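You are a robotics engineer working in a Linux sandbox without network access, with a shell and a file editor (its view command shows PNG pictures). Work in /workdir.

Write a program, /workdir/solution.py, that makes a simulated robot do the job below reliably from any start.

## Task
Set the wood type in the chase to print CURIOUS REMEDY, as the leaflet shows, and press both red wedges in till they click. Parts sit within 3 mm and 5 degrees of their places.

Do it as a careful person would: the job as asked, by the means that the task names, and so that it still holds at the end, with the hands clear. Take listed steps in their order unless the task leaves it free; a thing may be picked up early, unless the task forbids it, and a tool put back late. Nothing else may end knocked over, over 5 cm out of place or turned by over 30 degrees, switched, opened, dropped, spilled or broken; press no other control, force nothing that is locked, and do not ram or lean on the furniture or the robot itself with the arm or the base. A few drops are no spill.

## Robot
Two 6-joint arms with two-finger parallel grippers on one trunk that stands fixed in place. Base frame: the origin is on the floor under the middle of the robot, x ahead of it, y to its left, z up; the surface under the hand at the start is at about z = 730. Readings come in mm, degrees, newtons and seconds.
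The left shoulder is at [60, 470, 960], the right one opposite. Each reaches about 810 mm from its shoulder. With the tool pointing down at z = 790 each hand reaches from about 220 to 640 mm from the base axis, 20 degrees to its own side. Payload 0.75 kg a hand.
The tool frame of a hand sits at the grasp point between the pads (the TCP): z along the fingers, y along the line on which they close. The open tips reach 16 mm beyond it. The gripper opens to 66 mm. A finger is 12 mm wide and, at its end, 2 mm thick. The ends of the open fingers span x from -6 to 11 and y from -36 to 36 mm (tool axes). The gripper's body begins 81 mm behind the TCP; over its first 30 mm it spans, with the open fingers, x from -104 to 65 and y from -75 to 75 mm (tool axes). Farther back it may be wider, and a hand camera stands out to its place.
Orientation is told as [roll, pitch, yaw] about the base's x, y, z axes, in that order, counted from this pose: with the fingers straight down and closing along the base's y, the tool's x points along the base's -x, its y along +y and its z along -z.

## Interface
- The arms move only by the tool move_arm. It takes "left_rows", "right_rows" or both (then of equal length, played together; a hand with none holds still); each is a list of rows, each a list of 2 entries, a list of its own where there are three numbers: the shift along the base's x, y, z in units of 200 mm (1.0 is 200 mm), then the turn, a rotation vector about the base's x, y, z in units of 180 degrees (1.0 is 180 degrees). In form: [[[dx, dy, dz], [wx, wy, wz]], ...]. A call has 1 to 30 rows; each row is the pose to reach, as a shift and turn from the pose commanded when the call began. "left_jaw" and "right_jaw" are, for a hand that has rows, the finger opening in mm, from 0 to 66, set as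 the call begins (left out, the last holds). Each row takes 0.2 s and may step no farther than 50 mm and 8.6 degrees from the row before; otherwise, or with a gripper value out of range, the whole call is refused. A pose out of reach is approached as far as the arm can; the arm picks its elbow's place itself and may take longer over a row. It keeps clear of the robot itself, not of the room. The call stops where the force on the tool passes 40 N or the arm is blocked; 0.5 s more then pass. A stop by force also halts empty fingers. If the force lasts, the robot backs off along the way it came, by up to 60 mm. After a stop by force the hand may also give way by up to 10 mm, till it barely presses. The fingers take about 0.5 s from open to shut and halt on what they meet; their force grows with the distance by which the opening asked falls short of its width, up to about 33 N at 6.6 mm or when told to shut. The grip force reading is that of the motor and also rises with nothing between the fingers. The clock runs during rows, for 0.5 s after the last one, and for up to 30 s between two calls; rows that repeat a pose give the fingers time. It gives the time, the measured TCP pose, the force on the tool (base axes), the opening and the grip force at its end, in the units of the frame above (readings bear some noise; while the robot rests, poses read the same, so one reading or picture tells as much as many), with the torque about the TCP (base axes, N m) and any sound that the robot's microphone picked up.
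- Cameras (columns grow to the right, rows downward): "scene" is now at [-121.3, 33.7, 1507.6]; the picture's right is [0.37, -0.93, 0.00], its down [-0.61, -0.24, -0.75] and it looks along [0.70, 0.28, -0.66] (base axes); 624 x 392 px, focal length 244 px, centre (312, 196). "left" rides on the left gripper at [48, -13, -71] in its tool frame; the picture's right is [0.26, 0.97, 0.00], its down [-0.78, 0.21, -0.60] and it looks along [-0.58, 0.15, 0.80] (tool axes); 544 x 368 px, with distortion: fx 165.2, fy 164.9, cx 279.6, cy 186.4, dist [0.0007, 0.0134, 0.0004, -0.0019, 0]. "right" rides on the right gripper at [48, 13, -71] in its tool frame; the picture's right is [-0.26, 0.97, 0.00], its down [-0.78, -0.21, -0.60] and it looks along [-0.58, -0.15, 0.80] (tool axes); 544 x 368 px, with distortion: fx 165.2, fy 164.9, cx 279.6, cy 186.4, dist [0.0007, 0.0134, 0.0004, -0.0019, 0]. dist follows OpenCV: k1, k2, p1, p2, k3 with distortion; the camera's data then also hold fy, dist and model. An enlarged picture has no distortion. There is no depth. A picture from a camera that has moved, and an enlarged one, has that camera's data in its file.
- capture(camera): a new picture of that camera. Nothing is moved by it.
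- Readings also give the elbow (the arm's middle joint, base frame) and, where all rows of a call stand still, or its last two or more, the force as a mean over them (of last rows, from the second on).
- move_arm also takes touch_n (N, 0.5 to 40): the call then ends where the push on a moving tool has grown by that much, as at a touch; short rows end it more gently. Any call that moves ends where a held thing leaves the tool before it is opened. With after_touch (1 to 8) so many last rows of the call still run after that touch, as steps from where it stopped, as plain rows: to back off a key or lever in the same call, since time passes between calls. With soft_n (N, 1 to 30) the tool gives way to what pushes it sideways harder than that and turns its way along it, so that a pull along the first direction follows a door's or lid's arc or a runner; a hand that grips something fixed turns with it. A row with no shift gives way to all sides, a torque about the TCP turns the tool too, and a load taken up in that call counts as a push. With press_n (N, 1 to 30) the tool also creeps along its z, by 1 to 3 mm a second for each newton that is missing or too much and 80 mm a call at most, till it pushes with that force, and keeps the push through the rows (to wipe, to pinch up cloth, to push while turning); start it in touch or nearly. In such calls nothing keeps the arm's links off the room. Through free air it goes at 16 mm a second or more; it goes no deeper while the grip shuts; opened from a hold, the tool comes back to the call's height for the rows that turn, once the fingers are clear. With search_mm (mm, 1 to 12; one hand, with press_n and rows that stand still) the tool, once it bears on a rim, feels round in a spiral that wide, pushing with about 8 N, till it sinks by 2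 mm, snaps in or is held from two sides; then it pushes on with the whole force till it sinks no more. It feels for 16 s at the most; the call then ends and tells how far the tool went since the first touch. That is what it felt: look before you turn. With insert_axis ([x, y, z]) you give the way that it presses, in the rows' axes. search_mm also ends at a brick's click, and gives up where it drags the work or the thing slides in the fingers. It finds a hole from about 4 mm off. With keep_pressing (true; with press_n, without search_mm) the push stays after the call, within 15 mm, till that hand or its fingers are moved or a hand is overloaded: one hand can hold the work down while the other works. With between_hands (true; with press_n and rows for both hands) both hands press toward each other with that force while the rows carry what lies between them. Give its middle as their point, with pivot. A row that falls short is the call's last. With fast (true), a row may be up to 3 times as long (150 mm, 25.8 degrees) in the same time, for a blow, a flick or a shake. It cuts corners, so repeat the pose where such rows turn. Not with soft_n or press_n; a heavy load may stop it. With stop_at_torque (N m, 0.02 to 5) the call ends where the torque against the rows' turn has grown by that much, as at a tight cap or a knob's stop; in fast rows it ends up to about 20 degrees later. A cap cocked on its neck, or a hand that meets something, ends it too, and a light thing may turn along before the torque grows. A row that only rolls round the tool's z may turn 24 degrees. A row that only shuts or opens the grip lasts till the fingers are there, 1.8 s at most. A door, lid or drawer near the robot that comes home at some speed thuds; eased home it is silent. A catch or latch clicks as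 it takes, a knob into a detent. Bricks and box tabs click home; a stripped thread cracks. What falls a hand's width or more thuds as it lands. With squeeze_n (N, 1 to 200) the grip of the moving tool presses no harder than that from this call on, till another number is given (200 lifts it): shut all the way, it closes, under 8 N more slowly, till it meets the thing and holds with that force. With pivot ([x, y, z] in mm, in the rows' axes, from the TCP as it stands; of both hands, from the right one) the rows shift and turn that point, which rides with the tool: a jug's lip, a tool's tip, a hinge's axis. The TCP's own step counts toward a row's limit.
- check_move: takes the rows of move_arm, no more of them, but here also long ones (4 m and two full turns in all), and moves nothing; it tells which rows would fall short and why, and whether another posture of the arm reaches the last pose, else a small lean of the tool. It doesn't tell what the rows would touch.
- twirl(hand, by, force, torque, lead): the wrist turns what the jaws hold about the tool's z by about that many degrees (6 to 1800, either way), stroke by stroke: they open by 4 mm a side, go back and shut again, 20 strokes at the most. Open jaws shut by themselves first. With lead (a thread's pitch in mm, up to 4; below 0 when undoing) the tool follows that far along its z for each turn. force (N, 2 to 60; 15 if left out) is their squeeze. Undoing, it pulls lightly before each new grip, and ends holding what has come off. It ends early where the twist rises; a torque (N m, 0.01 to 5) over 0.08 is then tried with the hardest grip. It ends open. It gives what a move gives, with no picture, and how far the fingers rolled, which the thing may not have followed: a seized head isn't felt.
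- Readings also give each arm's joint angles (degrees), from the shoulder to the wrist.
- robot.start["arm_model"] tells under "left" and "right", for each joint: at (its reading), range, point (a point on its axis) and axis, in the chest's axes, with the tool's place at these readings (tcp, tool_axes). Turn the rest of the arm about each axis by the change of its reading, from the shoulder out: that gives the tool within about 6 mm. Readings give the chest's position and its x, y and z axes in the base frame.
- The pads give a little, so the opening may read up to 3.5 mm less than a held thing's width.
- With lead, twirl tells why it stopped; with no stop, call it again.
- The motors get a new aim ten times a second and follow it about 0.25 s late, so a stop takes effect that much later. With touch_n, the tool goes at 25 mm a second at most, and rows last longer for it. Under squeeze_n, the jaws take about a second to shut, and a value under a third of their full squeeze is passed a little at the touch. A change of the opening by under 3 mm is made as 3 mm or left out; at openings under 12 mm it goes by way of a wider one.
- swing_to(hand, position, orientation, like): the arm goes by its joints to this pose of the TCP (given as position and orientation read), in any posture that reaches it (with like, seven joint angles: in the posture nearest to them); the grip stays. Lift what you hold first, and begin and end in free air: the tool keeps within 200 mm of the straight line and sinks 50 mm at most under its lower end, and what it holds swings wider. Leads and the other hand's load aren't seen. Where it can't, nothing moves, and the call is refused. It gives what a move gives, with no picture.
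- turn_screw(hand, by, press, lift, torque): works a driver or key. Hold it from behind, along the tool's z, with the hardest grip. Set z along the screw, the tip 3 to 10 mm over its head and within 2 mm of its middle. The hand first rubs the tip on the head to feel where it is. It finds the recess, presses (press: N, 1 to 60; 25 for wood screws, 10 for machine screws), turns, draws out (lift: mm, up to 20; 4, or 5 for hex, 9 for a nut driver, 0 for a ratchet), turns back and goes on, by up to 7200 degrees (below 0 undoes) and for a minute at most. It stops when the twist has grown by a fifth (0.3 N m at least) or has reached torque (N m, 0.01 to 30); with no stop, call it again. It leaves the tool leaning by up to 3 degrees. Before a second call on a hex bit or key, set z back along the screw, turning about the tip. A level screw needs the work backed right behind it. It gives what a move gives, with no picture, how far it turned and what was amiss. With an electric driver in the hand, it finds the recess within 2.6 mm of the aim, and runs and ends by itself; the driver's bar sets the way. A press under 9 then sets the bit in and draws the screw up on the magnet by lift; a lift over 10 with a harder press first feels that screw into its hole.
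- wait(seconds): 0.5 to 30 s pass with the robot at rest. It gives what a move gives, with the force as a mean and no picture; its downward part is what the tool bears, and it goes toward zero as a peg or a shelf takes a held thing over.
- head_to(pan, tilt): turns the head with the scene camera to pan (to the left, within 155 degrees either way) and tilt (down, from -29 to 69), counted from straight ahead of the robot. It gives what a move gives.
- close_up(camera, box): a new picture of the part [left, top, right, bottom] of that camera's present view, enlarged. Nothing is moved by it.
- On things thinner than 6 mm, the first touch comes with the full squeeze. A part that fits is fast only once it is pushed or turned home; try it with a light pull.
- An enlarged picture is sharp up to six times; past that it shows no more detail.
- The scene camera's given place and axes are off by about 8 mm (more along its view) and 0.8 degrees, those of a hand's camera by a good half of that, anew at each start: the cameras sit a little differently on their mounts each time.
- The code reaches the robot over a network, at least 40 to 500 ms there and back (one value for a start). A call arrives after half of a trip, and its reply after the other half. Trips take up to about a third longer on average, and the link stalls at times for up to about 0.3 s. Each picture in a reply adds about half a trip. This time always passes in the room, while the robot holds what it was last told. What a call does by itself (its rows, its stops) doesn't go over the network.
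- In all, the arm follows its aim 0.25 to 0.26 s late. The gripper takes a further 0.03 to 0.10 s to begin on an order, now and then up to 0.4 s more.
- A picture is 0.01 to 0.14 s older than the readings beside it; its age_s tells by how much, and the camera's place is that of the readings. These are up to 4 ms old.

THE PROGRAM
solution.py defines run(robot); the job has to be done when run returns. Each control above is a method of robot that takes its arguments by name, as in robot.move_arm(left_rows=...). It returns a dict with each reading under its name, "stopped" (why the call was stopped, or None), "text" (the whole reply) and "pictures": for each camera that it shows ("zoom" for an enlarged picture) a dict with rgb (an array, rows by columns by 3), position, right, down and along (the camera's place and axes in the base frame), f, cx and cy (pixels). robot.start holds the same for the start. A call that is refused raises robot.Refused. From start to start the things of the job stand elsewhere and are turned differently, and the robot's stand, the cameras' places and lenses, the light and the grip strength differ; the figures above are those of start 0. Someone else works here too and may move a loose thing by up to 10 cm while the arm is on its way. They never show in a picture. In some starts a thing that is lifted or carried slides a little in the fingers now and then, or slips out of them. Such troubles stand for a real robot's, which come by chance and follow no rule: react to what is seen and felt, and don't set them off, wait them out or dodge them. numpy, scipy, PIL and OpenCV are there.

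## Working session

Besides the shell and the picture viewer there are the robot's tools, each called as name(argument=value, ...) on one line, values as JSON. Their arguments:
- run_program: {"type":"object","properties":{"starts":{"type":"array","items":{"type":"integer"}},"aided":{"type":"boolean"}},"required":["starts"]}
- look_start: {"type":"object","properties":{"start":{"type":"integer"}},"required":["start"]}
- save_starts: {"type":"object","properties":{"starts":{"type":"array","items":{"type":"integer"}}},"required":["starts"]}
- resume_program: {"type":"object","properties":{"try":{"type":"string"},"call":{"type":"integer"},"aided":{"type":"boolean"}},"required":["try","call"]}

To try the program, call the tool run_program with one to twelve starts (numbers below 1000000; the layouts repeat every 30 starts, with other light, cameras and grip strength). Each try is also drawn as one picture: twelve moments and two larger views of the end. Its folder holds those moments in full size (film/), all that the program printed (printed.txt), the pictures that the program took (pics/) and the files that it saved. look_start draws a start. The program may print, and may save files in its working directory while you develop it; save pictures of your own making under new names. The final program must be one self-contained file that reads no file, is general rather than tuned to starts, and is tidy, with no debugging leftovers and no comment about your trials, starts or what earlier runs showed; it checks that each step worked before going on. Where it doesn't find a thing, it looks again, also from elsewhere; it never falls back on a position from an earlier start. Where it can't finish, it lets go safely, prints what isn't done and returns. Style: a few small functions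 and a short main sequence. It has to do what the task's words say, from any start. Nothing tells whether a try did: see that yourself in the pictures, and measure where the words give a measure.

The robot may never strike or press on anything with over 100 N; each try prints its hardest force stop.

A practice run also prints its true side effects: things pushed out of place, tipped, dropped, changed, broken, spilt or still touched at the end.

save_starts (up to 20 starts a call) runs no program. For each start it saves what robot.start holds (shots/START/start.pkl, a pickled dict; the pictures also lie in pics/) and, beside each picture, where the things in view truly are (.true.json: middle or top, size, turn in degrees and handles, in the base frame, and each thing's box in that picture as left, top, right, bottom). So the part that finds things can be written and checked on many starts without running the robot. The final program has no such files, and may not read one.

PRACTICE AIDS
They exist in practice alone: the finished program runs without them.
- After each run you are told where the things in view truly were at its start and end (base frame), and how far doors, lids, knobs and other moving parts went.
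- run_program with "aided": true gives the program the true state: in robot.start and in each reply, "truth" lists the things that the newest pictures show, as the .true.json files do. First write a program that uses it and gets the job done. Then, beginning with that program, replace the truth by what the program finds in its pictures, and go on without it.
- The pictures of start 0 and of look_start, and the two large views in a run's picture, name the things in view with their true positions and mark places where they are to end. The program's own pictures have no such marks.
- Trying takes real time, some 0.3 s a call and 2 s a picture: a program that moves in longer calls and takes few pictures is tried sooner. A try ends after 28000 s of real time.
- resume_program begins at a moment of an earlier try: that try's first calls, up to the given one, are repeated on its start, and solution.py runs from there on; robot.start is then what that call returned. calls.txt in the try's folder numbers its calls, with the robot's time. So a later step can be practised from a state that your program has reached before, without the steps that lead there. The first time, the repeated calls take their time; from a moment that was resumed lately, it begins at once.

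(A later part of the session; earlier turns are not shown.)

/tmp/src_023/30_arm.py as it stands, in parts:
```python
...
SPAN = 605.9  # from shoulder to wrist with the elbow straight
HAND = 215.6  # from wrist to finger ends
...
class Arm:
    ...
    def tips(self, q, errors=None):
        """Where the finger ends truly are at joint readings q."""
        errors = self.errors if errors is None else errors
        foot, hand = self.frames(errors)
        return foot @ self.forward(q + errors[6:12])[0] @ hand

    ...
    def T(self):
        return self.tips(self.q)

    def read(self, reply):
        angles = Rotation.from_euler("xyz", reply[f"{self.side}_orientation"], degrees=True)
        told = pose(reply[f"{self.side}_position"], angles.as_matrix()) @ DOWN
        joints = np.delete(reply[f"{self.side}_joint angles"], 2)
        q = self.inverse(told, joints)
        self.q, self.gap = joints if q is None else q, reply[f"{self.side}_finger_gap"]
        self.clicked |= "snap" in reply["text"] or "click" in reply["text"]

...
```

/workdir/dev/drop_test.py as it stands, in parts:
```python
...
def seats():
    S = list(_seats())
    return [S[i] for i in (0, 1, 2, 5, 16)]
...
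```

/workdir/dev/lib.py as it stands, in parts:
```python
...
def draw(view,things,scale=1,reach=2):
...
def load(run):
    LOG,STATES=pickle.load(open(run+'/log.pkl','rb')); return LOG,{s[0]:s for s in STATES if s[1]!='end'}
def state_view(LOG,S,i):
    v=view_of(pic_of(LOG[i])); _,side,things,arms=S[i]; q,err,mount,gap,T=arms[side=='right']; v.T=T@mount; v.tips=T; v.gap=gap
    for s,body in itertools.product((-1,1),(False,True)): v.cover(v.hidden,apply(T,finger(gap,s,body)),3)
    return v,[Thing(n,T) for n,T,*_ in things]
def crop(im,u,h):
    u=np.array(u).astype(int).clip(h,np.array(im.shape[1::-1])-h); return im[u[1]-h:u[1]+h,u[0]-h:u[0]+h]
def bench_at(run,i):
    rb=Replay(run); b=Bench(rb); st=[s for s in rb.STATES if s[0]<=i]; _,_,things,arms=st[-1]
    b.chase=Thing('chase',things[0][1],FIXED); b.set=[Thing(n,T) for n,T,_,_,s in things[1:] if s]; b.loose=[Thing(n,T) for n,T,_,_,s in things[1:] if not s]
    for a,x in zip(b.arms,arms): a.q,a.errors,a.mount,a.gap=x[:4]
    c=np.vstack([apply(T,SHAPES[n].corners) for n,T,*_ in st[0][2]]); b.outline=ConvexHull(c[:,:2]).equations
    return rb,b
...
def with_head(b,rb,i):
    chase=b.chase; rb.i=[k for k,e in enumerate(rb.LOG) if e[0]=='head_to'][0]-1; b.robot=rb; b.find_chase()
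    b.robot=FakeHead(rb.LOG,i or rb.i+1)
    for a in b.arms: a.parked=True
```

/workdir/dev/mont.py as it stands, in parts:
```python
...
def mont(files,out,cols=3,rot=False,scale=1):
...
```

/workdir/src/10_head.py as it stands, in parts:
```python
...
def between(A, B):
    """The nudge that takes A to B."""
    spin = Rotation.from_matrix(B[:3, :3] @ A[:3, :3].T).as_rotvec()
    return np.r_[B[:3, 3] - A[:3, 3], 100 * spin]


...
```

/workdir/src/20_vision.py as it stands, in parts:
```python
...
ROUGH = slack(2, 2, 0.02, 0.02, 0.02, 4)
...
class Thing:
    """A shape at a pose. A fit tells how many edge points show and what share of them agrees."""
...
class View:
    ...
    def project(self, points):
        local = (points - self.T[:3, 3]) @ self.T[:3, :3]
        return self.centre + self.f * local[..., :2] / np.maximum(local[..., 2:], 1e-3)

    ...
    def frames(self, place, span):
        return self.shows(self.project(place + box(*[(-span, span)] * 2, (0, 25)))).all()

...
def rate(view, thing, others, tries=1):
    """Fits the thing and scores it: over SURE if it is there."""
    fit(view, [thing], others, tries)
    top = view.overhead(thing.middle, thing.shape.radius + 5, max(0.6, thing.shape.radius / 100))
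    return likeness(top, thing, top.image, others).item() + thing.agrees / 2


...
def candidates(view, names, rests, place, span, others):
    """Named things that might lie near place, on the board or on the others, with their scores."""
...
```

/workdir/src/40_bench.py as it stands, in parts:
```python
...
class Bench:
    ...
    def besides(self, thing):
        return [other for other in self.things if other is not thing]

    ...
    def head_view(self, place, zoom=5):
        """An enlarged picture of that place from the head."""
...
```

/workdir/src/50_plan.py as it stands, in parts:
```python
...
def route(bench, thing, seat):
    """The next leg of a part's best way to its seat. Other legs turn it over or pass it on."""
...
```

```bash
cd /workdir && cat > /tmp/a.py <<'E'
exec(open('/workdir/dev/lib.py').read())
run='runs/024_start42'
LOG,S=load(run)
v,th=state_view(LOG,S,138)
ims=[draw(v,th,1.0)]
rb,b=bench_at(run,135); with_head(b,rb,129)
C=[t for t in b.loose if t.name=='C'][0]
view=b.head_view(C.T[:3,3]); trial=Thing('C',C.T,ROUGH)
print(rate(view,trial,b.besides(C),3),trial.agrees,between(C.T,trial.T))
for s,t in candidates(view,['C'],range(4),C.T[:3,3],15,b.besides(C)): print(s,t.agrees,t.rest,between(C.T,t.T))
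im=draw(view,[trial],3); u=view.project(C.middle)*3
ims.append(crop(im,u,200))
cv2.imwrite('/tmp/o.png',mont(ims,2))
E
python3 /tmp/a.py; cat dev/mont.py
```

```text
1.292550076007843 0.952 [ 3.13 -5.04  0.    0.    0.    0.62]
1.2916249523162842 0.952 0 [ 3.15 -5.08  0.   -0.    0.    0.13]
0.5084504966980943 0.514018691588785 0 [  3.1   -4.96   0.    -0.     0.   313.25]
0.48397372082128365 0.23728813559322035 2 [-17.8   -6.7   18.   -22.29 155.71  15.81]
0.4927749089125929 0.25862068965517243 5 [ -18.17   -6.74   18.   -210.63  -29.87 -211.69]
0.6916230305245048 0.6710526315789473 3 [  -4.96   -5.35   22.8    15.27 -313.79   -0.  ]
0.6941644006814712 0.6794871794871795 3 [ -4.85  -5.33  22.8  313.8   15.1    0.  ]
0.4800327656597927 0.1896551724137931 1 [-11.65   6.04  13.   154.23  32.87  26.44]
0.46631294293481795 0.19672131147540983 4 [ -11.72    6.05   13.    -42.98  202.34 -203.95]
import sys,cv2,numpy as np
def mont(files,out,cols=3,rot=False,scale=1):
    ims=[cv2.imread(f) if isinstance(f,str) else f for f in files]
    if rot: ims=[cv2.rotate(i,cv2.ROTATE_180) for i in ims]
    if scale!=1: ims=[cv2.resize(i,None,fx=scale,fy=scale,interpolation=cv2.INTER_CUBIC if scale>1 else cv2.INTER_AREA) for i in ims]
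    H=max(i.shape[0] for i in ims); W=max(i.shape[1] for i in ims)
    rows=-(-len(ims)//cols)
    m=np.zeros((rows*H,cols*W,3),np.uint8)
    for k,i in enumerate(ims):
        i=i.copy()
        if isinstance(files[k],str): cv2.putText(i,files[k].split('/')[-1][:-4],(3,14),0,0.5,(0,255,255),1)
        m[k//cols*H:k//cols*H+i.shape[0],k%cols*W:k%cols*W+i.shape[1]]=i
    cv2.imwrite(out,m)
if __name__=='__main__':
    mont(sys.argv[5:],sys.argv[1],int(sys.argv[2]),int(sys.argv[3]),float(sys.argv[4]))Traceback (most recent call last):
  File "/tmp/a.py", line 13, in <module>
    cv2.imwrite('/tmp/o.png',mont(ims,2))
                             ~~~~^^^^^^^
  File "/workdir/dev/mont.py", line 13, in mont
    cv2.imwrite(out,m)
    ~~~~~~~~~~~^^^^^^^
cv2.error: OpenCV(4.12.0) :-1: error: (-5:Bad argument) in function 'imwrite'
> Overload resolution failed:
>  - Expected 'filename' to be a str or path-like object
>  - Expected 'filename' to be a str or path-like object
```

```bash
cd /workdir && cut -c1-150 runs/024_start12/notes.txt | awk 'NR>3' | head -120
```

```text
  25 calibrated [-1.2 12.1 -1.7  0.5 -0.1  0.4 -0.8 -0.1 -0.  -1.3 -0.2 -0.8  0.   0.1  0.  -0.  -0.1  0.1]
  25 LEG bar left 2.12 [628.7 222.1 741.2] -> [498.6 215.  747.1] [ 0.  -0.3 -0.9]
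  28 find bar 240 0.77
  29 down [ 1.5 -1.1  1.7  0.  -0.5  0.1]
  32 lifted 18.90 [ 0.   0.8  0.4  0.4 -0.   0. ]
  35 grip [-0.2 -0.4 -0.7 -1.3  0.1 -0.3] 0.52
  36 near [  5.4  -2.5  19.4   1.6 -19.3  -0.2]
  37 home [-1.7  2.   1.   0.1  0.4 -1.3]
  39 left [-0.3 -0.1  1.3  0.7 -0.2  0.1] 0.85 True
  39 LEG star left 1.10 [607.3 392.4 741.2] -> [528.6 121.7 747.1] [-0.  -0.2 -1. ]
  41 find star 81 0.78
  42 down [-2.5  0.3 -2.4  0.1  1.   0.2]
  44 lifted 34.80 [ 0.  -0.4 -1.   0.   0.   0. ]
  46 MISHAP dropped on purpose
  52 survey [('star', 0, [605.0, 412.0, 751.0], 0.73)]
  52 missing []
  52 LEG star left 1.16 [605.1 412.2 741.2] -> [528.6 121.7 747.1] [-0.  -0.2 -1. ]
  54 find star 84 0.74
  55 down [-0.4  0.1  0.5  0.1  0.2 -0.6]
  56 lifted 34.80 [ 0.  -0.   0.5 -0.1 -0.  -0. ]
  58 grip [-0.   0.8 -0.7  0.1  0.1 -0.1] 0.58
  59 near [ 4.4  6.8 29.3  0.4 -5.3 -0.2]
  60 home [ 0.6 -0.1  0.8 -0.   0.2  0.6]
  62 left [-0.5  0.2  1.7 -1.  -0.5  0. ] 0.62 True
  62 LEG C left 2.50 [534.9  40.3 741.2] -> [528.2 144.7 747.1] [ 0.  -0.5 -0.9]
  64 find C 140 0.70
  65 down [-0.1  0.4 -0.1  0.7  0.3  0. ]
  66 lifted 34.80 [ 0.   0.4 -0.1  0.7  0.   0. ]
  68 MISHAP dropped on purpose
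  75 survey [('C', 0, [553.0, 38.0, 751.0], 0.69)]
  75 missing []
  75 LEG C left 6.69 [552.5  37.9 741.2] -> [520.   50.  741.2] [ 0.2 -0.5 -0.9]
  78 find C 166 0.77
  79 down [ 0.1 -0.9  1.9 -0.  -0.3 -0.8]
  81 lifted 35.50 [ 0.  -0.4  0.  -0.1 17.4 -0. ]
  84 put [-0.4  2.2 -1.7  0.6  0.4  0.2]
  86 stands [ 0.7  2.1  0.  -0.  -0.   0.1] 0.88
  86 LEG C left 0.70 [520.7  52.1 741.2] -> [528.2 144.7 747.1] [ 0.2 -0.2 -1. ]
  88 find C 129 0.91
  89 down [-0.9  1.1 -0.6  0.3  0.1 -0.1]
  90 lifted 34.80 [ 0.   1.4 -0.6  0.2 -0.  -0. ]
  92 grip [-0.3  1.2 -2.1 -0.1 -0.   0.1] 0.62
  93 near [ 4.3  7.5 28.6  0.5 -5.   0. ]
  94 home [-0.3 -0.   0.7 -0.4  0.4  0.2]
  96 left [-0.2  0.2  0.6  0.1 -0.5 -0.2] 0.66 True
  96 LEG I left 0.85 [605.4 457.7 741.2] -> [527.  216.7 747.1] [ 0. -0. -1.]
  99 find I 92 0.90
 100 down [-2.3  0.1 -1.6  0.2  1.  -0.5]
 102 lifted 34.80 [0.  0.8 1.2 0.2 0.  0. ]
 104 MISHAP dropped on purpose
 110 survey [('I', 1, [622.0, 492.0, 748.0], 0.64)]
 110 missing []
 110 LEG I left 10.11 [620.8 502.2 748.2] -> [610.1 475.  748.2] [ 0.  0. -1.]
 113 find I 57 0.58
 114 down [-1.5 -0.2 -0.3 -0.2  0.1 -0.1]
 115 lifted 34.80 [ 0.  -0.3 -0.1 -0.1 -0.  -0. ]
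 118 put [-1.4 -0.5 -0.7  0.   0.3 -0.4]
 120 stands [-1.8 -0.2  0.   0.  -0.   0.1] 0.63
 120 LEG I left 10.01 [608.3 474.8 748.2] -> [610.1 475.  748.2] [ 0.  0. -1.]
 122 find I 57 0.63
 123 down [-0.2 -0.1  0.2  0.1  0.   0.4]
 124 lifted 34.80 [ 0.   0.2  0.2 -0.   0.  -0. ]
 127 put [-0.9 -0.2 -0.1  0.1  0.   0. ]
 129 stands [-1.2 -0.1  0.   0.  -0.  -0.5] 0.64
 129 LEG I left 10.00 [609.  474.9 748.2] -> [610.1 475.  748.2] [ 0.  0. -1.]
 131 find I 56 0.64
 132 down [-1.1 -0.1 -1.   0.2  0.3 -0.1]
 133 lifted 34.80 [ 0.  -1.   1.1 -0.3 -0.  -0. ]
 136 put [-1.5 -0.1 -0.6  0.2  0.2 -0.1]
 138 stands [-1.8  0.   0.   0.  -0.  -0.5] 0.62
 138 LEG I left 10.01 [608.4 475.  748.2] -> [610.1 475.  748.2] [ 0.  0. -1.]
 140 find I 57 0.63
 141 down [-1.2 -0.2 -1.5 -0.3  0.1  0.1]
 144 lifted 34.80 [ 0.  -1.   1.2 -0.3  0.  -0. ]
 147 put [-0.8  0.1 -0.6 -0.2  0.2 -0.4]
 149 stands [-1.1  0.2  0.   0.  -0.  -0.2] 0.61
 149 LEG I left 10.00 [609.1 475.2 748.2] -> [610.1 475.  748.2] [ 0.  0. -1.]
 151 find I 56 0.62
 152 down [-0.7 -0.4  0.2  0.  -0.  -0.6]
 153 lifted 34.80 [ 0.   0.2  0.7  0.  -0.  -0. ]
 156 put [-3.3 -0.5 -2.6  0.   0.8 -0.3]
 158 stands [-2.7 -0.3  0.  -0.  -0.   0.1] 0.63
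 158 LEG I left 10.01 [607.5 474.7 748.2] -> [610.1 475.  748.2] [ 0. -0. -1.]
 160 find I 56 0.62
 161 down [-1.5  0.2 -1.3  0.2  0.7 -0.1]
 162 lifted 34.80 [ 0.  -1.3  1.5 -0.7 -0.  -0. ]
 165 put [-0.1  0.  -0.7  0.2  0.   0.3]
 167 stands [ 0.2 -0.1  0.   0.  -0.   0.3] 0.65
 167 LEG I left 10.00 [610.3 474.9 748.2] -> [610.1 475.  748.2] [ 0.  0. -1.]
 169 find I 56 0.62
 170 down [-1.2 -0.8 -0.5 -0.3  0.3 -0.1]
 171 lifted 34.80 [ 0.  -0.5  1.2 -0.3 -0.   0. ]
 174 put [-1.1 -0.7 -0.4 -0.2  0.  -0.5]
 176 stands [-1.6 -0.6  0.  -0.  -0.  -0.3] 0.63
 176 LEG I left 10.01 [608.6 474.4 748.2] -> [610.1 475.  748.2] [ 0. -0. -1.]
 178 find I 57 0.63
 179 down [-1.8  0.3 -1.3 -0.2  0.6 -0.5]
 180 lifted 34.80 [ 0.  -1.3  1.8 -0.6 -0.   0. ]
 183 put [-1.8 -0.7 -0.5  0.   0.7 -0.2]
 185 stands [-2.2 -0.4  0.  -0.  -0.   0.3] 0.62
 185 LEG I left 10.01 [608.  474.6 748.2] -> [610.1 475.  748.2] [ 0. -0. -1.]
 187 find I 56 0.61
 188 down [-2.2 -0.7 -0.6 -0.   0.7 -0.4]
 189 lifted 34.80 [ 0.  -0.6  2.2 -0.7 -0.  -0. ]
 192 put [-1.9 -0.3 -0.4 -0.  -0.  -0.3]
 194 stands [-1.9 -0.4  0.  -0.  -0.   0.1] 0.64
 194 LEG I left 10.01 [608.2 474.6 748.2] -> [610.1 475.  748.2] [ 0. -0. -1.]
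 196 find I 55 0.62
 197 down [-2.1  0.1 -0.4  0.2  0.5 -0. ]
 198 lifted 34.80 [ 0.  -0.4  2.1 -0.5 -0.  -0. ]
 201 put [-0.  -0.2 -0.6  0.2  0.   0.1]
 203 stands [-0.2 -0.2  0.  -0.  -0.   0.5] 0.62
 203 LEG I left 10.00 [610.  474.8 748.2] -> [610.1 475.  748.2] [ 0. -0. -1.]
 205 find I 56 0.62
 206 down [-0.7 -0.   0.4  0.2  0.2  0.1]
 207 lifted 34.80 [ 0.   0.4  0.7 -0.2  0.  -0. ]
 210 put [-1.1  0.5 -0.4  0.3  0.   0.4]
 212 stands [-1.6  0.3  0.  -0.  -0.   0.2] 0.65
 212 LEG I left 10.01 [608.6 475.3 748.2] -> [610.1 475.  748.2] [ 0. -0. -1.]
 214 find I 56 0.61
```

```bash
cd /workdir && cat > /tmp/a.py <<'E'
exec(open('/workdir/dev/lib.py').read())
run='runs/024_start12'
rb,b=bench_at(run,129)
I=[t for t in b.loose if t.name=='I'][0]
print(I.T,I.rest)
seat=b.chase.T@list(seats())[5][1]
arm=b.arms[0]; _s=arm.solve
def solve(T):
    q=_s(T)
    if q is None:
        foot,hand=arm.frames(arm.errors); lim=arm.limits; arm.limits=lim*5
        print('fail',T[:3,3],T[:3,2],T[:3,0],_s(T)); arm.limits=lim
    return q
arm.solve=solve
leg=route(b,I,seat); print(leg.cost,leg.goal); print(arm.limits)
E
python3 /tmp/a.py | tail -50
```

```text
fail [598.81 474.91 747.48] [ 0.77  0.05 -0.64] [-0.64  0.07 -0.76] None
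fail [598.81 474.91 749.65] [ 0.77  0.11 -0.63] [-0.64  0.14 -0.75] None
fail [598.81 474.91 749.65] [ 0.77  0.11 -0.63] [-0.64  0.14 -0.75] None
fail [598.81 474.91 746.6 ] [ 0.77 -0.   -0.64] [-0.64  0.   -0.77] None
fail [598.81 474.91 747.48] [ 0.77  0.05 -0.64] [-0.64  0.07 -0.76] None
fail [598.81 474.91 749.65] [ 0.77  0.11 -0.63] [-0.64  0.14 -0.75] None
fail [598.81 474.91 749.65] [ 0.77  0.11 -0.63] [-0.64  0.14 -0.75] None
fail [598.81 474.91 749.65] [ 0.77  0.11 -0.63] [-0.64  0.14 -0.75] None
fail [598.81 474.91 749.65] [ 0.77  0.11 -0.63] [-0.64  0.14 -0.75] None
fail [598.81 474.91 749.65] [ 0.77  0.11 -0.63] [-0.64  0.14 -0.75] None
fail [598.81 474.91 749.65] [ 0.77  0.11 -0.63] [-0.64  0.14 -0.75] None
fail [598.81 474.91 749.65] [ 0.77  0.11 -0.63] [-0.64  0.14 -0.75] None
fail [598.81 474.91 749.65] [ 0.77  0.11 -0.63] [-0.64  0.14 -0.75] None
fail [598.81 474.91 747.48] [ 0.77  0.05 -0.64] [-0.64  0.07 -0.76] None
fail [598.81 474.91 749.65] [ 0.77  0.11 -0.63] [-0.64  0.14 -0.75] None
fail [598.81 474.91 747.48] [ 0.77  0.05 -0.64] [-0.64  0.07 -0.76] None
fail [598.81 474.91 747.48] [ 0.77  0.05 -0.64] [-0.64  0.07 -0.76] None
fail [598.81 474.91 749.65] [ 0.77  0.11 -0.63] [-0.64  0.14 -0.75] None
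fail [598.81 474.91 749.65] [ 0.77  0.11 -0.63] [-0.64  0.14 -0.75] None
fail [598.81 474.91 749.65] [ 0.77  0.11 -0.63] [-0.64  0.14 -0.75] None
fail [598.81 474.91 747.48] [ 0.77  0.05 -0.64] [-0.64  0.07 -0.76] None
fail [598.81 474.91 746.6 ] [ 0.77 -0.   -0.64] [-0.64  0.   -0.77] None
fail [598.81 474.91 749.65] [ 0.77  0.11 -0.63] [-0.64  0.14 -0.75] None
fail [598.81 474.91 749.65] [ 0.77  0.11 -0.63] [-0.64  0.14 -0.75] None
fail [598.81 474.91 749.65] [ 0.77  0.11 -0.63] [-0.64  0.14 -0.75] None
fail [598.81 474.91 749.65] [ 0.77  0.11 -0.63] [-0.64  0.14 -0.75] None
fail [598.81 474.91 749.65] [ 0.77  0.11 -0.63] [-0.64  0.14 -0.75] None
fail [598.81 474.91 746.6 ] [ 0.77 -0.   -0.64] [-0.64  0.   -0.77] None
fail [598.81 474.91 749.65] [ 0.77  0.11 -0.63] [-0.64  0.14 -0.75] None
fail [598.81 474.91 749.65] [ 0.77  0.11 -0.63] [-0.64  0.14 -0.75] None
fail [598.81 474.91 749.65] [ 0.77  0.11 -0.63] [-0.64  0.14 -0.75] None
fail [598.81 474.91 746.6 ] [ 0.77 -0.   -0.64] [-0.64  0.   -0.77] None
fail [598.81 474.91 746.6 ] [ 0.77 -0.   -0.64] [-0.64  0.   -0.77] None
fail [598.81 474.91 749.65] [ 0.77  0.11 -0.63] [-0.64  0.14 -0.75] None
fail [598.81 474.91 747.48] [ 0.77  0.05 -0.64] [-0.64  0.07 -0.76] None
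fail [598.81 474.91 749.65] [ 0.77  0.11 -0.63] [-0.64  0.14 -0.75] None
fail [598.81 474.91 749.65] [ 0.77  0.11 -0.63] [-0.64  0.14 -0.75] None
fail [598.81 474.91 749.65] [ 0.77  0.11 -0.63] [-0.64  0.14 -0.75] None
fail [598.81 474.91 747.48] [ 0.77  0.05 -0.64] [-0.64  0.07 -0.76] None
fail [598.81 474.91 747.48] [ 0.77  0.05 -0.64] [-0.64  0.07 -0.76] None
fail [598.81 474.91 747.48] [ 0.77  0.05 -0.64] [-0.64  0.07 -0.76] None
fail [598.81 474.91 749.65] [ 0.77  0.11 -0.63] [-0.64  0.14 -0.75] None
fail [598.81 474.91 749.65] [ 0.77  0.11 -0.63] [-0.64  0.14 -0.75] None
fail [598.81 474.91 749.65] [ 0.77  0.11 -0.63] [-0.64  0.14 -0.75] None
10.004033633733615 [[ -0.     0.    -1.   610.15]
 [ -1.    -0.     0.   475.  ]
 [  0.     1.     0.   748.23]
 [  0.     0.     0.     1.  ]]
[[-174.5 -103.5    2.5 -174.5 -104.5 -174.5]
 [ 174.5   69.5  177.5  174.5  125.5  174.5]]
```

```bash
cd /workdir && cut -c1-150 runs/024_start41/notes.txt | awk 'NR>3' | head -130; grep -h press runs/024*/notes.txt
```

```text
  25 calibrated [-2.5  4.6 -0.7 -0.2 -0.   0.6 -1.1 -0.1  0.1  0.6 -0.1  0.7  0.   0.   0.   0.1 -0.  -0.1]
  25 LEG bar left 1.95 [622.6 208.4 741. ] -> [492.8 202.9 746.9] [ 0.  -0.3 -0.9]
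  28 find bar 233 0.84
  28 LEG bar left 2.43 [622.5 208.4 741. ] -> [492.8 202.9 746.9] [ 0.  -0.4 -0.9]
  30 find bar 152 1.00
  31 down [-1.2  1.5 -1.2  0.8  0.3 -0.3]
  32 lifted 18.90 [ 0.   1.6 -1.2  0.8  0.  -0. ]
  35 grip [-0.7 -0.8  0.2 -5.3  5.4 -3.4] 0.75
  36 near [  3.1  -1.8  19.2   1.6 -19.   -0.1]
  37 home [-8.2  0.9  2.   0.1  0.4 -3.9]
  41 grip [-0.1 -1.2 -0.3 -4.6  1.   0.6] 0.63
  42 near [  5.3  -0.   19.5   1.3 -19.4  -0.1]
  43 home [-7.6  1.6  1.6  0.3  0.2 -4.2]
  47 grip [-0.1 -0.6 -0.1 -3.4  0.9  0.4] 0.65
  49 near [  4.8  -4.2  20.    1.  -19.3   0.1]
  50 home [-11.4  -2.    1.6  -0.3  -0.3  -6.3]
  54 grip [-0.1 -0.5  0.  -4.8  0.5  0.7] 0.62
  56 near [  5.8   1.4  21.4   0.5 -20.   -0.2]
  57 home [-7.3  2.1  1.4 -0.  -0.5 -4.1]
  58 MISHAP the bar does not go down into the chase
  60 put [ 1.2  1.   1.3  0.4 -0.7 -0.2]
  71 survey []
  71 missing []
  71 LEG bar left 0.98 [597.9 199.2 741. ] -> [492.8 202.9 746.9] [-0.  -0.3 -1. ]
  74 find bar 168 1.00
  75 down [-0.5  1.8 -1.5  0.5  0.6  0.1]
  76 lifted 18.90 [ 0.  -1.7 -1.5 -0.5 -0.   0. ]
  79 grip [ 1.7  2.  -7.6  6.2 -4.7 -1.7] 0.57
  80 near [  3.7  -2.4  18.7   1.5 -19.    0. ]
  81 home [-1.7  0.6  9.9 -0.7  0.4 -0.2]
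  85 grip [-0.3  0.4  2.4  4.6 -0.7  0.7] 0.56
  86 near [  4.   -0.   20.3   1.2 -19.   -0.3]
  87 home [-3.1  4.5  6.8  0.2  0.3 -2.4]
  91 grip [ 0.1  0.5 -0.3  4.5 -0.6  0.6] 0.60
  92 near [  5.4  -4.1  19.6   1.1 -19.6  -0.4]
  93 home [-3.4  4.5  6.2  0.2 -0.2 -3.2]
  97 grip [ 0.2  0.7 -0.6  3.4 -0.3  0.4] 0.51
  98 near [  4.4   2.2  19.1   1.5 -19.3  -0.3]
  99 home [-1.4  6.5  6.8 -0.  -0.4 -2.2]
 100 MISHAP the bar does not go down into the chase
 119 survey []
 119 missing ['bar']
 136 MISHAP no bar was found within reach
 153 survey []
 153 missing ['bar']
 170 MISHAP no bar was found within reach
 187 survey []
 187 missing ['bar']
 204 MISHAP no bar was found within reach
 221 survey []
 221 missing ['bar']
 238 MISHAP no bar was found within reach
 255 survey []
 255 missing ['bar']
 271 MISHAP no bar was found within reach
 271 GAVE UP no bar was found within reach
 271 LEG star left 1.10 [604.1 378.7 741. ] -> [521.9 109.2 746.9] [-0.  -0.2 -1. ]
 273 find star 89 0.67
 274 down [ 0.6 -0.1 -1.1 -0.  -0.4  0.5]
 275 lifted 34.70 [ 0.   0.  -1.1  0.   0.   0. ]
 277 MISHAP dropped on purpose
 296 survey [('star', 3, [584.0, 403.0, 754.0], 0.63)]
 296 missing ['bar']
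 296 LEG star left 19.58 [583.5 402.5 763.8] -> [620.  375.  763.8] [ 0.  0. -1.]
 299 find star 59 0.41
 299 MISHAP the star is not where it was
 318 survey [('star', 3, [584.0, 403.0, 754.0], 0.41)]
 318 missing ['bar']
 318 LEG star left 19.59 [583.5 402.5 763.8] -> [620.  375.  763.8] [ 0.  0. -1.]
 320 find star 63 0.63
 321 down [-0.5  0.3 -0.8 -0.1  0.5  0.2]
 322 lifted 34.70 [ 0.  -0.3  0.8 -0.1 -0.  -0. ]
 325 put [-0.5  0.5 -0.7 -0.3  0.   0.3]
 327 stands [0.2 0.7 0.  0.  0.  0.8] 0.52
 327 LEG star left 16.89 [620.2 375.7 763.8] -> [612.8 382.2 751. ] [ 0.7  0.1 -0.7]
 329 find star 54 0.50
 329 LEG star left 16.89 [617.6 376.3 763.8] -> [612.8 382.2 751. ] [ 0.7  0.1 -0.7]
 331 MISHAP the left hand's picture does not fit
 350 survey [('star', 3, [615.0, 372.0, 754.0], 0.71)]
 350 missing ['bar']
 350 LEG star left 19.49 [615.3 371.9 763.8] -> [620.  375.  763.8] [ 0. -0. -1.]
 353 find star 44 0.70
 353 LEG star left 19.49 [620.1 374.  763.8] -> [620.  375.  763.8] [-0. -0. -1.]
 355 find star 61 0.54
 356 down [-0.8  1.  -0.6 -0.   0.6  0.2]
 357 lifted 34.70 [ 0.  -0.8  0.6  0.6 -0.  -0. ]
 361 put [-1.1  0.6  0.2  0.2  0.3  0.2]
 363 stands [-0.5 -0.3  0.  -0.  -0.   0.3] 0.52
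 363 LEG star left 16.90 [619.5 374.7 763.8] -> [612.8 392.8 751. ] [ 0.7  0.1 -0.7]
 366 find star 55 0.49
 367 down [ 4.8 -0.8  9.   0.2 -1.9 -0.6]
 367 MISHAP the fingers did not get down beside the star
 386 survey [('star', 1, [620.0, 373.0, 751.0], 0.94)]
 386 missing ['bar']
 386 LEG star left 10.21 [630.2 372.5 751. ] -> [630.1 375.  751. ] [ 0.1 -0.  -1. ]
 388 find star 63 0.78
 389 down [-0.7  0.5 -1.5  0.1  0.3 -0.2]
 390 lifted 34.70 [ 0.  -1.5  0.7 -0.3 -0.  -0. ]
 393 put [-0.9  0.6 -0.4 -0.1  0.   0.2]
 395 stands [-1.1 -0.1  0.  -0.  -0.   0.8] 0.65
 395 LEG star left 10.19 [629.  374.9 751. ] -> [630.1 375.  751. ] [ 0. -0. -1.]
 398 find star 59 0.71
 399 down [-1.4  1.3 -1.4 -0.1  0.3  0.1]
 400 lifted 34.70 [ 0.  -1.4  1.3 -0.3  0.   0. ]
 403 put [-1.4  0.8 -1.1  0.1  0.   0.3]
 405 stands [-1.4  0.8  0.   0.   0.   0. ] 0.34
 405 LEG star left 10.18 [628.7 375.8 751. ] -> [630.1 375.  751. ] [-0.  0. -1.]
 407 find star 59 0.27
 407 MISHAP the star is not where it was
 426 survey [('star', 1, [619.0, 376.0, 751.0], 0.27)]
 426 missing ['bar']
 426 LEG star left 10.17 [628.7 375.8 751. ] -> [630.1 375.  751. ] [-0.  0. -1.]
 429 find star 59 0.27
 429 MISHAP the star is not where it was
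 448 survey [('star', 1, [619.0, 376.0, 751.0], 0.27)]
 448 missing ['bar']
 448 LEG star left 10.17 [628.7 375.8 751. ] -> [630.1 375.  751. ] [ 0. -0. -1.]
 450 find star 59 0.92
 451 down [ 0.9  0.8 -0.3  0.3 -0.1 -0.3]
 452 lifted 34.70 [ 0.  -0.3 -0.9  0.1 -0.  -0. ]
 455 put [-0.8 -0.  -0.2 -0.   0.1 -0.2]
 457 stands [-0.2 -0.3 -0.  -0.  -0.   0.3] 0.88
 457 LEG star left 10.18 [629.9 374.7 751. ] -> [630.1 375.  751. ] [ 0. -0. -1.]
 459 find star 59 0.90
 460 down [ 0.1  2.   0.2 -0.   0.1 -0.4]
 461 lifted 34.70 [ 0.   0.2 -0.1 -0.1 -0.   0. ]
 464 put [-0.5  1.7 -2.7 -0.1  0.2  0. ]
 466 stands [ 0.4  1.4  0.  -0.  -0.   0.6] 0.81
 466 LEG star left 10.18 [630.5 376.4 751. ] -> [630.1 375.  751. ] [ 0. -0. -1.]
 469 find star 59 0.53
 341 press 8 [-1.4  0.1 -0.2  0.3  0.7 -0.6] True
 191 press 8 [-1.8  1.3  0.1  0.3  0.5 -0.1] True
 245 press 8 [-0.4  1.1  0.3  0.   0.6 -0. ] True
 719 press 8 [ 0.8 -1.7  3.8 -0.5 -0.9  0.2] False
 720 press 14 [ 0.8 -1.6  3.9 -0.3 -0.7 -0. ] False
 721 press 20 [ 0.8 -1.5  3.8 -0.2 -0.4 -0. ] False
 756 press 8 [ 0.6 -1.9  3.5 -0.1 -0.3 -0.3] False
 757 press 14 [ 0.7 -1.8  3.4 -0.5 -0.4 -0.3] False
 758 press 20 [ 0.8 -1.8  3.3 -0.5 -0.6 -0.2] False
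 785 press 8 [ 0.5 -2.2  3.2 -0.2 -0.6 -0.4] False
 786 press 14 [ 0.5 -2.1  3.2 -0.4 -0.3 -0.4] False
 813 press 8 [ 1.5 -3.8  3.3 -0.5 -1.  -0.7] False
 814 press 14 [ 1.5 -3.7  3.3 -0.5 -0.9 -0.5] False
 815 press 20 [ 1.4 -3.5  3.3 -0.6 -0.9 -0.3] False
 842 press 8 [ 1.1 -2.   3.6 -0.4 -0.8 -0.1] False
 843 press 14 [ 1.2 -1.8  3.4 -0.5 -0.4 -0.2] False
 844 press 20 [ 1.4 -1.8  3.2 -0.4 -0.6 -0.1] False
 879 press 8 [ 0.8 -3.   3.2 -0.5 -1.1 -0.5] False
 880 press 14 [ 0.8 -2.9  3.  -0.4 -0.9 -0.3] False
 881 press 20 [ 0.9 -2.8  2.9 -0.4 -0.8 -0.3] False
 917 press 8 [ 1.2 -1.4  3.8 -0.6 -1.2  0.1] False
 918 press 14 [ 1.2 -1.3  3.7 -0.6 -0.8  0.1] False
 919 press 20 [ 1.2 -1.2  3.6 -0.4 -0.9  0.1] False
 264 press 8 [-1.7  0.6  0.1  0.3  0.2 -0.2] True
 194 press 8 [-1.2  1.7 -0.   0.6  0.6  0. ] True
```

```bash
cd /workdir && for r in runs/023_* runs/022_*; do echo "$r: $(awk '/LEG bar/{f=1} /LEG star/{f=0} f' $r/notes.txt | grep -E 'grip|home|left \[' | cut -c5-70 | tr '\n' '|')"; done
```

```text
runs/023_start32:  grip [ 0.3 -0.5  0.3 -0.   0.2 -0.4] 0.52| home [-0.2  2.2 -0.6  0.7 -0.8 -0.6]| left [ 0.6 -0.   0.5  0.2 -2.3  0. ] 0.98 True|
runs/023_start33:  grip [-0.2  0.1 -0.3 -0.2 -0.2  0.3] 0.54| home [-0.2  0.7 -1.4  0.9 -0.6 -0.4]| left [ 0.2  0.5  0.4 -0.1 -1.8  0.3] 0.74 True|
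runs/023_start34:  grip [-0.2  0.3  0.2  0.8  4.9 -0.2] 0.88| home [-2.  -0.6  1.6  0.6 -1.  -2.5]| left [-2.2  0.   1.7 -0.2 -0.6 -2.1] 0.82 True| grip [-0.5 -0.   1.9 -1.7 -0.4  0. ] 0.66| home [-1.7  2.2  2.6  0.2  0.1  2.1]| left [-1.9 -0.3  7.9  2.1 -0.4  4.5] 0.52 True|
runs/023_start35:  grip [-0.2 -0.   0.1 -0.   1.3  0.2] 0.94| home [-0.   1.8 -1.1  0.8 -0.4 -0.3]| left [ 0.3 -0.1  0.4  0.2 -0.9 -0. ] 0.99 True|
runs/023_start36:  grip [-0.1  0.2  0.4  0.1  0.9 -0.5] 0.67| home [-0.4  1.8 -0.3  0.7 -0.8 -0.4]|
runs/023_start37:  grip [-0.3 -1.   0.6  0.6  5.  -0.1] 0.86| home [-0.1  3.4 -1.4  0.9 -0.8 -0.9]| left [ 0.2  0.   0.4  0.5 -1.1  0.2] 0.99 True|
runs/023_start38:  grip [ 0.1 -0.5 -0.4  0.2  0.2  0.2] 0.45| home [-0.8  1.  -0.2  0.6  0.2 -1. ]| left [ 0.5 -0.1  0.5  0.2 -2.8  0.1] 0.94 True|
runs/023_start39:  grip [ 0.1  0.2  0.7  0.6 -0.1  0.2] 0.53| home [-0.8  1.8 -0.4  0.7  0.2 -0.2]| left [ 0.5  0.4  0.3 -0.  -1.7  0. ] 0.75 True|
runs/023_start40:  grip [ 0.1  0.5 -0.1  0.6  0.   0. ] 0.48| home [-0.9  0.6 -0.1  0.6  0.2 -0.6]| left [ 0.4  0.6  0.7  0.  -3.3 -0. ] 0.85 True|
runs/023_start41:  grip [-0.1  0.1 -0.7 -0.  -0.   0.3] 0.93| home [-1.1  1.6 -0.8  0.5  0.2 -0.9]| left [ 0.4 -0.   0.3 -0.  -0.  -0. ] 0.98 True|
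runs/023_start42:  grip [-0.1 -3.6  1.8  0.3  0.5  0. ] 0.87| home [-4.2 -3.3  1.7  0.2  0.7 -0.9]| left [-3.   0.1  1.3 -0.2 -1.6  0.5] 0.74 True|
runs/023_start43:  grip [-0.1 -0.5  0.1  0.4  1.3  0.2] 0.87| home [-0.9  1.7 -0.6  0.6 -0.2 -0.3]| left [ 0.2  0.5  0.8  0.6 -1.7 -0.1] 0.93 True|
runs/022_start12:  grip [-0.1 -2.3  0.8  1.4  1.7  0.4] 0.82| home [-2.  -0.7  1.8  0.6 -0.2 -1.5]| left [-1.6  0.   1.1  0.9 -1.1 -1.8] 0.71 True|
runs/022_start15:  grip [-0.1  0.   1.3 -0.9  0.9  1.4] 0.96| home [-1.1  0.7 -1.   0.6 -0.  -0.9]| left [ 0.1  0.3  0.6  0.4 -0.7  0.1] 0.91 True|
runs/022_start16:  grip [-0.1 -1.7  0.  -0.3 -0.   0.3] 0.39| home [-0.1  2.4 -0.8  0.6 -0.2 -0.7]| left [ 0.6  0.2  0.3 -0.  -2.5 -0. ] 0.73 True|
runs/022_start17:  grip [ 0.   0.3 -0.4 -0.7  0.3 -0.1] 0.60| home [-0.2  1.4  0.3  0.7 -0.4 -0.3]| left [ 0.5 -0.   0.6  0.5 -2.5  0.2] 1.00 True|
runs/022_start18:  grip [-0.1  0.2 -0.1  0.   0.  -0. ] 0.43| home [-0.1  1.4 -0.4  0.3 -0.  -0.6]| left [ 0.5 -0.   0.4  0.3 -2.4  0.1] 1.00 True|
runs/022_start19:  grip [-0.1 -1.1  1.  -0.2  1.  -0.5] 0.90| home [-0.   0.6 -1.2  0.7 -0.8 -0.5]| left [ 0.5 -0.   0.4  0.2 -1.3  0.1] 0.99 True|
runs/022_start20:  grip [-0.1  0.1  0.9  0.  -0.1  0.1] 0.95| home [-0.5  1.2 -1.1  0.3 -0.1 -0.4]| left [ 0.1 -0.   0.4  0.1 -0.8  0.1] 1.00 True|
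runs/022_start21: 
runs/022_start7:  grip [ 0.1 -0.   0.9 -0.2  0.  -0.1] 0.43| home [-0.4  1.2 -0.6  0.4 -0.4 -0.1]| left [ 0.4  0.9  0.7  0.4 -2.7  0.1] 0.95 True|
runs/022_start8:  grip [-0.1  1.2  0.1  0.5 -0.1 -0.3] 0.54| home [-0.6  0.4 -0.6  0.6 -1.1 -0.9]| left [-0.1  0.7  0.6  0.2 -0.4  0.2] 0.72 True|
```

```bash
cd /workdir && for r in runs/024_start{12,34,36,43}; do echo "$r:"; awk '/LEG bar/{f=1} /LEG star/{f=0} f' $r/notes.txt | cut -c1-90; done; sed -n '/LEG wedge/,$p' runs/024_start41/notes.txt | cut -c1-130 | head -70
```

```text
runs/024_start12:
  25 LEG bar left 2.12 [628.7 222.1 741.2] -> [498.6 215.  747.1] [ 0.  -0.3 -0.9]
  28 find bar 240 0.77
  29 down [ 1.5 -1.1  1.7  0.  -0.5  0.1]
  32 lifted 18.90 [ 0.   0.8  0.4  0.4 -0.   0. ]
  35 grip [-0.2 -0.4 -0.7 -1.3  0.1 -0.3] 0.52
  36 near [  5.4  -2.5  19.4   1.6 -19.3  -0.2]
  37 home [-1.7  2.   1.   0.1  0.4 -1.3]
  39 left [-0.3 -0.1  1.3  0.7 -0.2  0.1] 0.85 True
runs/024_start34:
  31 LEG bar left 2.93 [633.2 221.6 741.1] -> [503.3 214.4 747. ] [ 0.  -0.4 -0.9]
  34 find bar 203 0.87
  35 down [-0.2  0.8  0.7  0.3 -0.  -0.3]
  36 lifted 18.90 [ 0.   0.8  0.7  0.3 -0.  -0. ]
  39 grip [-0.1 -0.4 -0.5 -0.5  0.4 -0.4] 0.52
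  40 near [  5.6  -2.2  20.8   1.3 -20.   -0.2]
  41 home [-1.9  1.5  0.6  0.3  0.  -1. ]
  43 left [-0.3  0.   0.4  0.1 -2.2  0. ] 0.98 True
runs/024_start36:
  26 LEG bar left 3.31 [619.6 215.9 739.7] -> [489.9 209.1 745.6] [ 0.  -0.4 -0.9]
  29 find bar 170 0.95
  29 LEG bar left 4.51 [619.3 215.9 739.7] -> [489.9 209.1 745.6] [ 0.  -0.4 -0.9]
  31 find bar 212 0.84
  32 down [ 1.6  1.   1.8  0.3 -0.8  0.3]
  34 lifted 18.90 [ 0.   1.1 -0.9  0.3 -0.  -0. ]
  37 grip [-0.7 -0.2 -0.1 -4.5  2.3 -2.8] 0.65
  39 near [  3.1  -2.   18.6   1.2 -18.6  -0. ]
  40 home [-7.8  0.9  2.1 -0.   0.6 -3.9]
  44 grip [-0.  -1.3  0.5 -5.2  0.7  0.6] 0.65
  46 near [  5.2   0.3  20.3   1.3 -19.7  -0.2]
  47 home [-7.4  1.1  1.2  0.3  0.3 -4. ]
  51 grip [ 0.1 -0.9  0.9 -3.3  0.7  0.3] 0.62
  52 near [  5.   -4.   20.8   1.3 -19.5  -0.3]
  53 home [-11.4  -1.4  -0.    0.1  -0.4  -6.4]
  57 grip [-0.1 -0.2 -0.7 -4.9  0.8  0.6] 0.62
  58 near [  5.6   1.6  20.1   1.7 -19.5   0.1]
  59 home [-7.3  1.6  0.4  0.4 -1.  -4.7]
  60 MISHAP the bar does not go down into the chase
  62 put [-0.7  0.8 -0.4  0.6 -0.2 -0.4]
  71 survey []
  71 missing []
  71 LEG bar left 0.73 [576.  199.8 739.7] -> [489.9 209.1 745.6] [-0.  -0.1 -1. ]
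  74 find bar 280 0.99
  75 down [0.1 1.1 0.7 0.3 0.2 0.2]
  76 lifted 18.90 [ 0.  -1.1  0.7 -0.3 -0.   0. ]
  79 grip [ 0.2  0.9 -1.4  0.8 -0.3 -0.2] 0.52
  80 near [  4.9  -2.6  20.8   1.3 -18.9  -0.3]
  81 home [-0.8  1.9  0.2 -0.7  0.9  0.1]
  83 left [-0.4  0.3  0.7  0.7 -1.6  0.1] 0.90 True
runs/024_start43:
  26 LEG bar left 1.00 [597.5 236.4 740.8] -> [468.1 227.7 746.7] [ 0.  -0.3 -1. ]
  28 find bar 243 0.84
  29 down [ 1.2 -0.7  1.  -0.1 -0.6 -0.2]
  30 lifted 18.90 [ 0.  -0.8  1.  -0.1 -0.  -0. ]
  33 grip [-0.3 -0.2 -1.6 -1.4  0.3 -0.3] 0.62
  35 near [  4.8  -2.6  20.3   1.3 -19.4  -0.6]
  36 home [-2.6  1.5  0.5 -0.1  0.4 -1. ]
  38 left [-0.4  0.5  0.7  0.5 -0.7  0. ] 0.92 True
 666 LEG wedge left 0.76 [607.6 508.9 741. ] -> [520.5 298.4 746.9] [ 0. -0. -1.]
 669 find wedge 54 0.96
 670 down [ 1.  -0.3 -0.2  0.  -0.1 -0.2]
 671 lifted 34.20 [ 0.  -0.4 -0.2  0.  -0.  -0. ]
 673 MISHAP dropped on purpose
 692 survey [('wedge', 0, [653.0, -102.0, 751.0], 0.0), ('star', 1, [621.0, 377.0, 751.0], 0.0), ('wedge', 1, [603.0, 490.0, 749.0
 692 missing ['bar']
 692 LEG wedge left 7.45 [603.6 479.4 749. ] -> [600. 475. 741.] [ 0.1 -0.6 -0.8]
 695 find wedge 52 0.62
 696 down [-0.2  1.1 -0.9  0.3  0.2 -0.1]
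 697 lifted 34.70 [ 0.  -0.9  1.1 -0.3 -8.7  0. ]
 701 put [-0.2  0.8 -1.7  0.3  0.3 -0.2]
 703 stands [-0.4  0.5 -0.   0.   0.  -2.1] 0.92
 703 LEG wedge left 0.66 [599.6 475.5 741. ] -> [520.5 298.4 746.9] [-0.  0. -1.]
 707 find wedge 55 0.73
 708 down [ 0.2 -0.2 -1.4  0.1  0.3 -0.3]
 709 lifted 34.20 [ 0.  -0.3 -1.4  0.2  0.  -0. ]
 711 grip [-0.  -0.4  0.5 -0.7 -0.   0.1] 0.78
 712 near [ 6.4  2.4 28.5  0.2 -5.7  0.1]
 713 home [-0.4 -2.2  1.7 -0.7  0.3  0.3]
 715 left [-1.2 -1.2  0.8  1.5 -0.4 -0. ] 0.63 True
 719 press 8 [ 0.8 -1.7  3.8 -0.5 -0.9  0.2] False
 720 press 14 [ 0.8 -1.6  3.9 -0.3 -0.7 -0. ] False
 721 press 20 [ 0.8 -1.5  3.8 -0.2 -0.4 -0. ] False
 722 MISHAP the left arm was stopped: stopped in row 3 (left hand): the force on the tool passed its limit at 42 N (the readings a
 743 survey [('wedge', 0, [653.0, -102.0, 751.0], 0.0), ('star', 1, [621.0, 376.0, 751.0], 0.42)]
 743 missing ['bar', 'wedge']
 756 press 8 [ 0.6 -1.9  3.5 -0.1 -0.3 -0.3] False
 757 press 14 [ 0.7 -1.8  3.4 -0.5 -0.4 -0.3] False
 758 press 20 [ 0.8 -1.8  3.3 -0.5 -0.6 -0.2] False
 759 MISHAP the left arm was stopped: stopped in row 3 (left hand): the force on the tool passed its limit at 40 N (the readings a
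 780 survey [('wedge', 0, [653.0, -102.0, 751.0], 0.0), ('star', 1, [621.0, 376.0, 751.0], 0.33), ('wedge', 0, [522.0, 294.0, 760.
 780 missing ['bar']
 785 press 8 [ 0.5 -2.2  3.2 -0.2 -0.6 -0.4] False
 786 press 14 [ 0.5 -2.1  3.2 -0.4 -0.3 -0.4] False
 787 MISHAP the left arm was stopped: stopped in row 3 (left hand): the force on the tool passed its limit at 40 N (the readings a
 808 survey [('wedge', 0, [653.0, -102.0, 751.0], 0.0), ('star', 1, [621.0, 376.0, 751.0], 0.33), ('wedge', 0, [522.0, 294.0, 760.
 808 missing ['bar']
 813 press 8 [ 1.5 -3.8  3.3 -0.5 -1.  -0.7] False
 814 press 14 [ 1.5 -3.7  3.3 -0.5 -0.9 -0.5] False
 815 press 20 [ 1.4 -3.5  3.3 -0.6 -0.9 -0.3] False
 816 MISHAP the left arm was stopped: stopped in row 3 (left hand): the force on the tool passed its limit at 40 N (the readings a
 837 survey [('wedge', 0, [653.0, -102.0, 751.0], 0.0), ('star', 1, [621.0, 376.0, 751.0], 0.35), ('wedge', 0, [523.0, 295.0, 758.
 837 missing ['bar']
 842 press 8 [ 1.1 -2.   3.6 -0.4 -0.8 -0.1] False
 843 press 14 [ 1.2 -1.8  3.4 -0.5 -0.4 -0.2] False
 844 press 20 [ 1.4 -1.8  3.2 -0.4 -0.6 -0.1] False
 845 MISHAP the left arm was stopped: stopped in row 3 (left hand): the force on the tool passed its limit at 40 N (the readings a
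 866 survey [('wedge', 0, [653.0, -102.0, 751.0], 0.0), ('star', 1, [621.0, 376.0, 751.0], 0.35)]
 866 missing ['bar', 'wedge']
 879 press 8 [ 0.8 -3.   3.2 -0.5 -1.1 -0.5] False
 880 press 14 [ 0.8 -2.9  3.  -0.4 -0.9 -0.3] False
 881 press 20 [ 0.9 -2.8  2.9 -0.4 -0.8 -0.3] False
 882 MISHAP the left arm was stopped: stopped in row 3 (left hand): the force on the tool passed its limit at 41 N (the readings a
 903 survey [('wedge', 0, [653.0, -102.0, 751.0], 0.0), ('star', 1, [621.0, 376.0, 751.0], 0.25)]
 903 missing ['bar', 'wedge']
 917 press 8 [ 1.2 -1.4  3.8 -0.6 -1.2  0.1] False
 918 press 14 [ 1.2 -1.3  3.7 -0.6 -0.8  0.1] False
 919 press 20 [ 1.2 -1.2  3.6 -0.4 -0.9  0.1] False
 920 MISHAP the left arm was stopped: stopped in row 3 (left hand): the force on the tool passed its limit at 40 N (the readings a
 920 GAVE UP the left arm was stopped: stopped in row 3 (left hand): the force on the tool passed its limit at 40 N (the readings 
cpu 607
```

```bash
cd /workdir && cat > /tmp/a.py <<'E'
exec(open('/workdir/dev/lib.py').read())
run='runs/024_start12'
rb,b=bench_at(run,129)
rng=np.random.default_rng(0); rows=[]
for arm in b.arms:
  arm.errors*=0
  for _ in range(400):
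    q=np.array([rng.uniform(-40,40),rng.uniform(0,60),rng.uniform(25,110),rng.uniform(-50,50),rng.uniform(5,60),0])
    T=arm.tips(q)
    w=T[:3,3]-HAND*T[:3,2]-arm.points[1]
    bend=np.degrees(np.arccos(min(norm(w)/SPAN,1))); el=np.degrees(np.arcsin(w[2]/norm(w)))
    te=np.degrees(np.arctan2(T[2,2],T[:2,2]@w[:2]/norm(w[:2])))
    inpl=np.degrees(np.arctan2(np.sin(np.radians(q[4]))*np.cos(np.radians(q[3])),np.cos(np.radians(q[4]))))
    rows.append((q[2],bend,el+bend,q[1],el-bend-te,inpl,q[4]))
R=np.array(rows)
for lo in range(25,110,15):
    m=(R[:,0]>lo)&(R[:,0]<lo+15); d=R[m,4]-R[m,5]; print(lo,R[m,1].mean(),d.mean(),d.std(),(R[m,2]+R[m,3]).mean())
E
python3 /tmp/a.py; cat dev/sub.py
```

```text
25 12.151262842581433 -1.7099479407310367 0.438606043955686 80.08178636986092
40 19.225132550265716 -1.145250367796468 0.23201972925482053 79.77009778073278
55 26.479170907000135 -0.8233952642624366 0.12903183263072782 79.68068966650429
70 33.79574009520492 -0.5619039077867819 0.10067644052835477 79.65076983935317
85 41.31620818284766 -0.31416653739674766 0.11943351300427822 79.74830606385095
100 47.64131592648862 -0.09616304956873 0.1279021785988189 79.86916868843605
def sub(p,*pairs):
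    s=open(p).read()
    for a,b in pairs:
        if isinstance(a,tuple): a=s[s.index(a[0]):s.index(a[1]) if a[1] else None]
        assert s.count(a)==1,(p,a,s.count(a))
        s=s.replace(a,b)
    open(p,'w').write(s)
```

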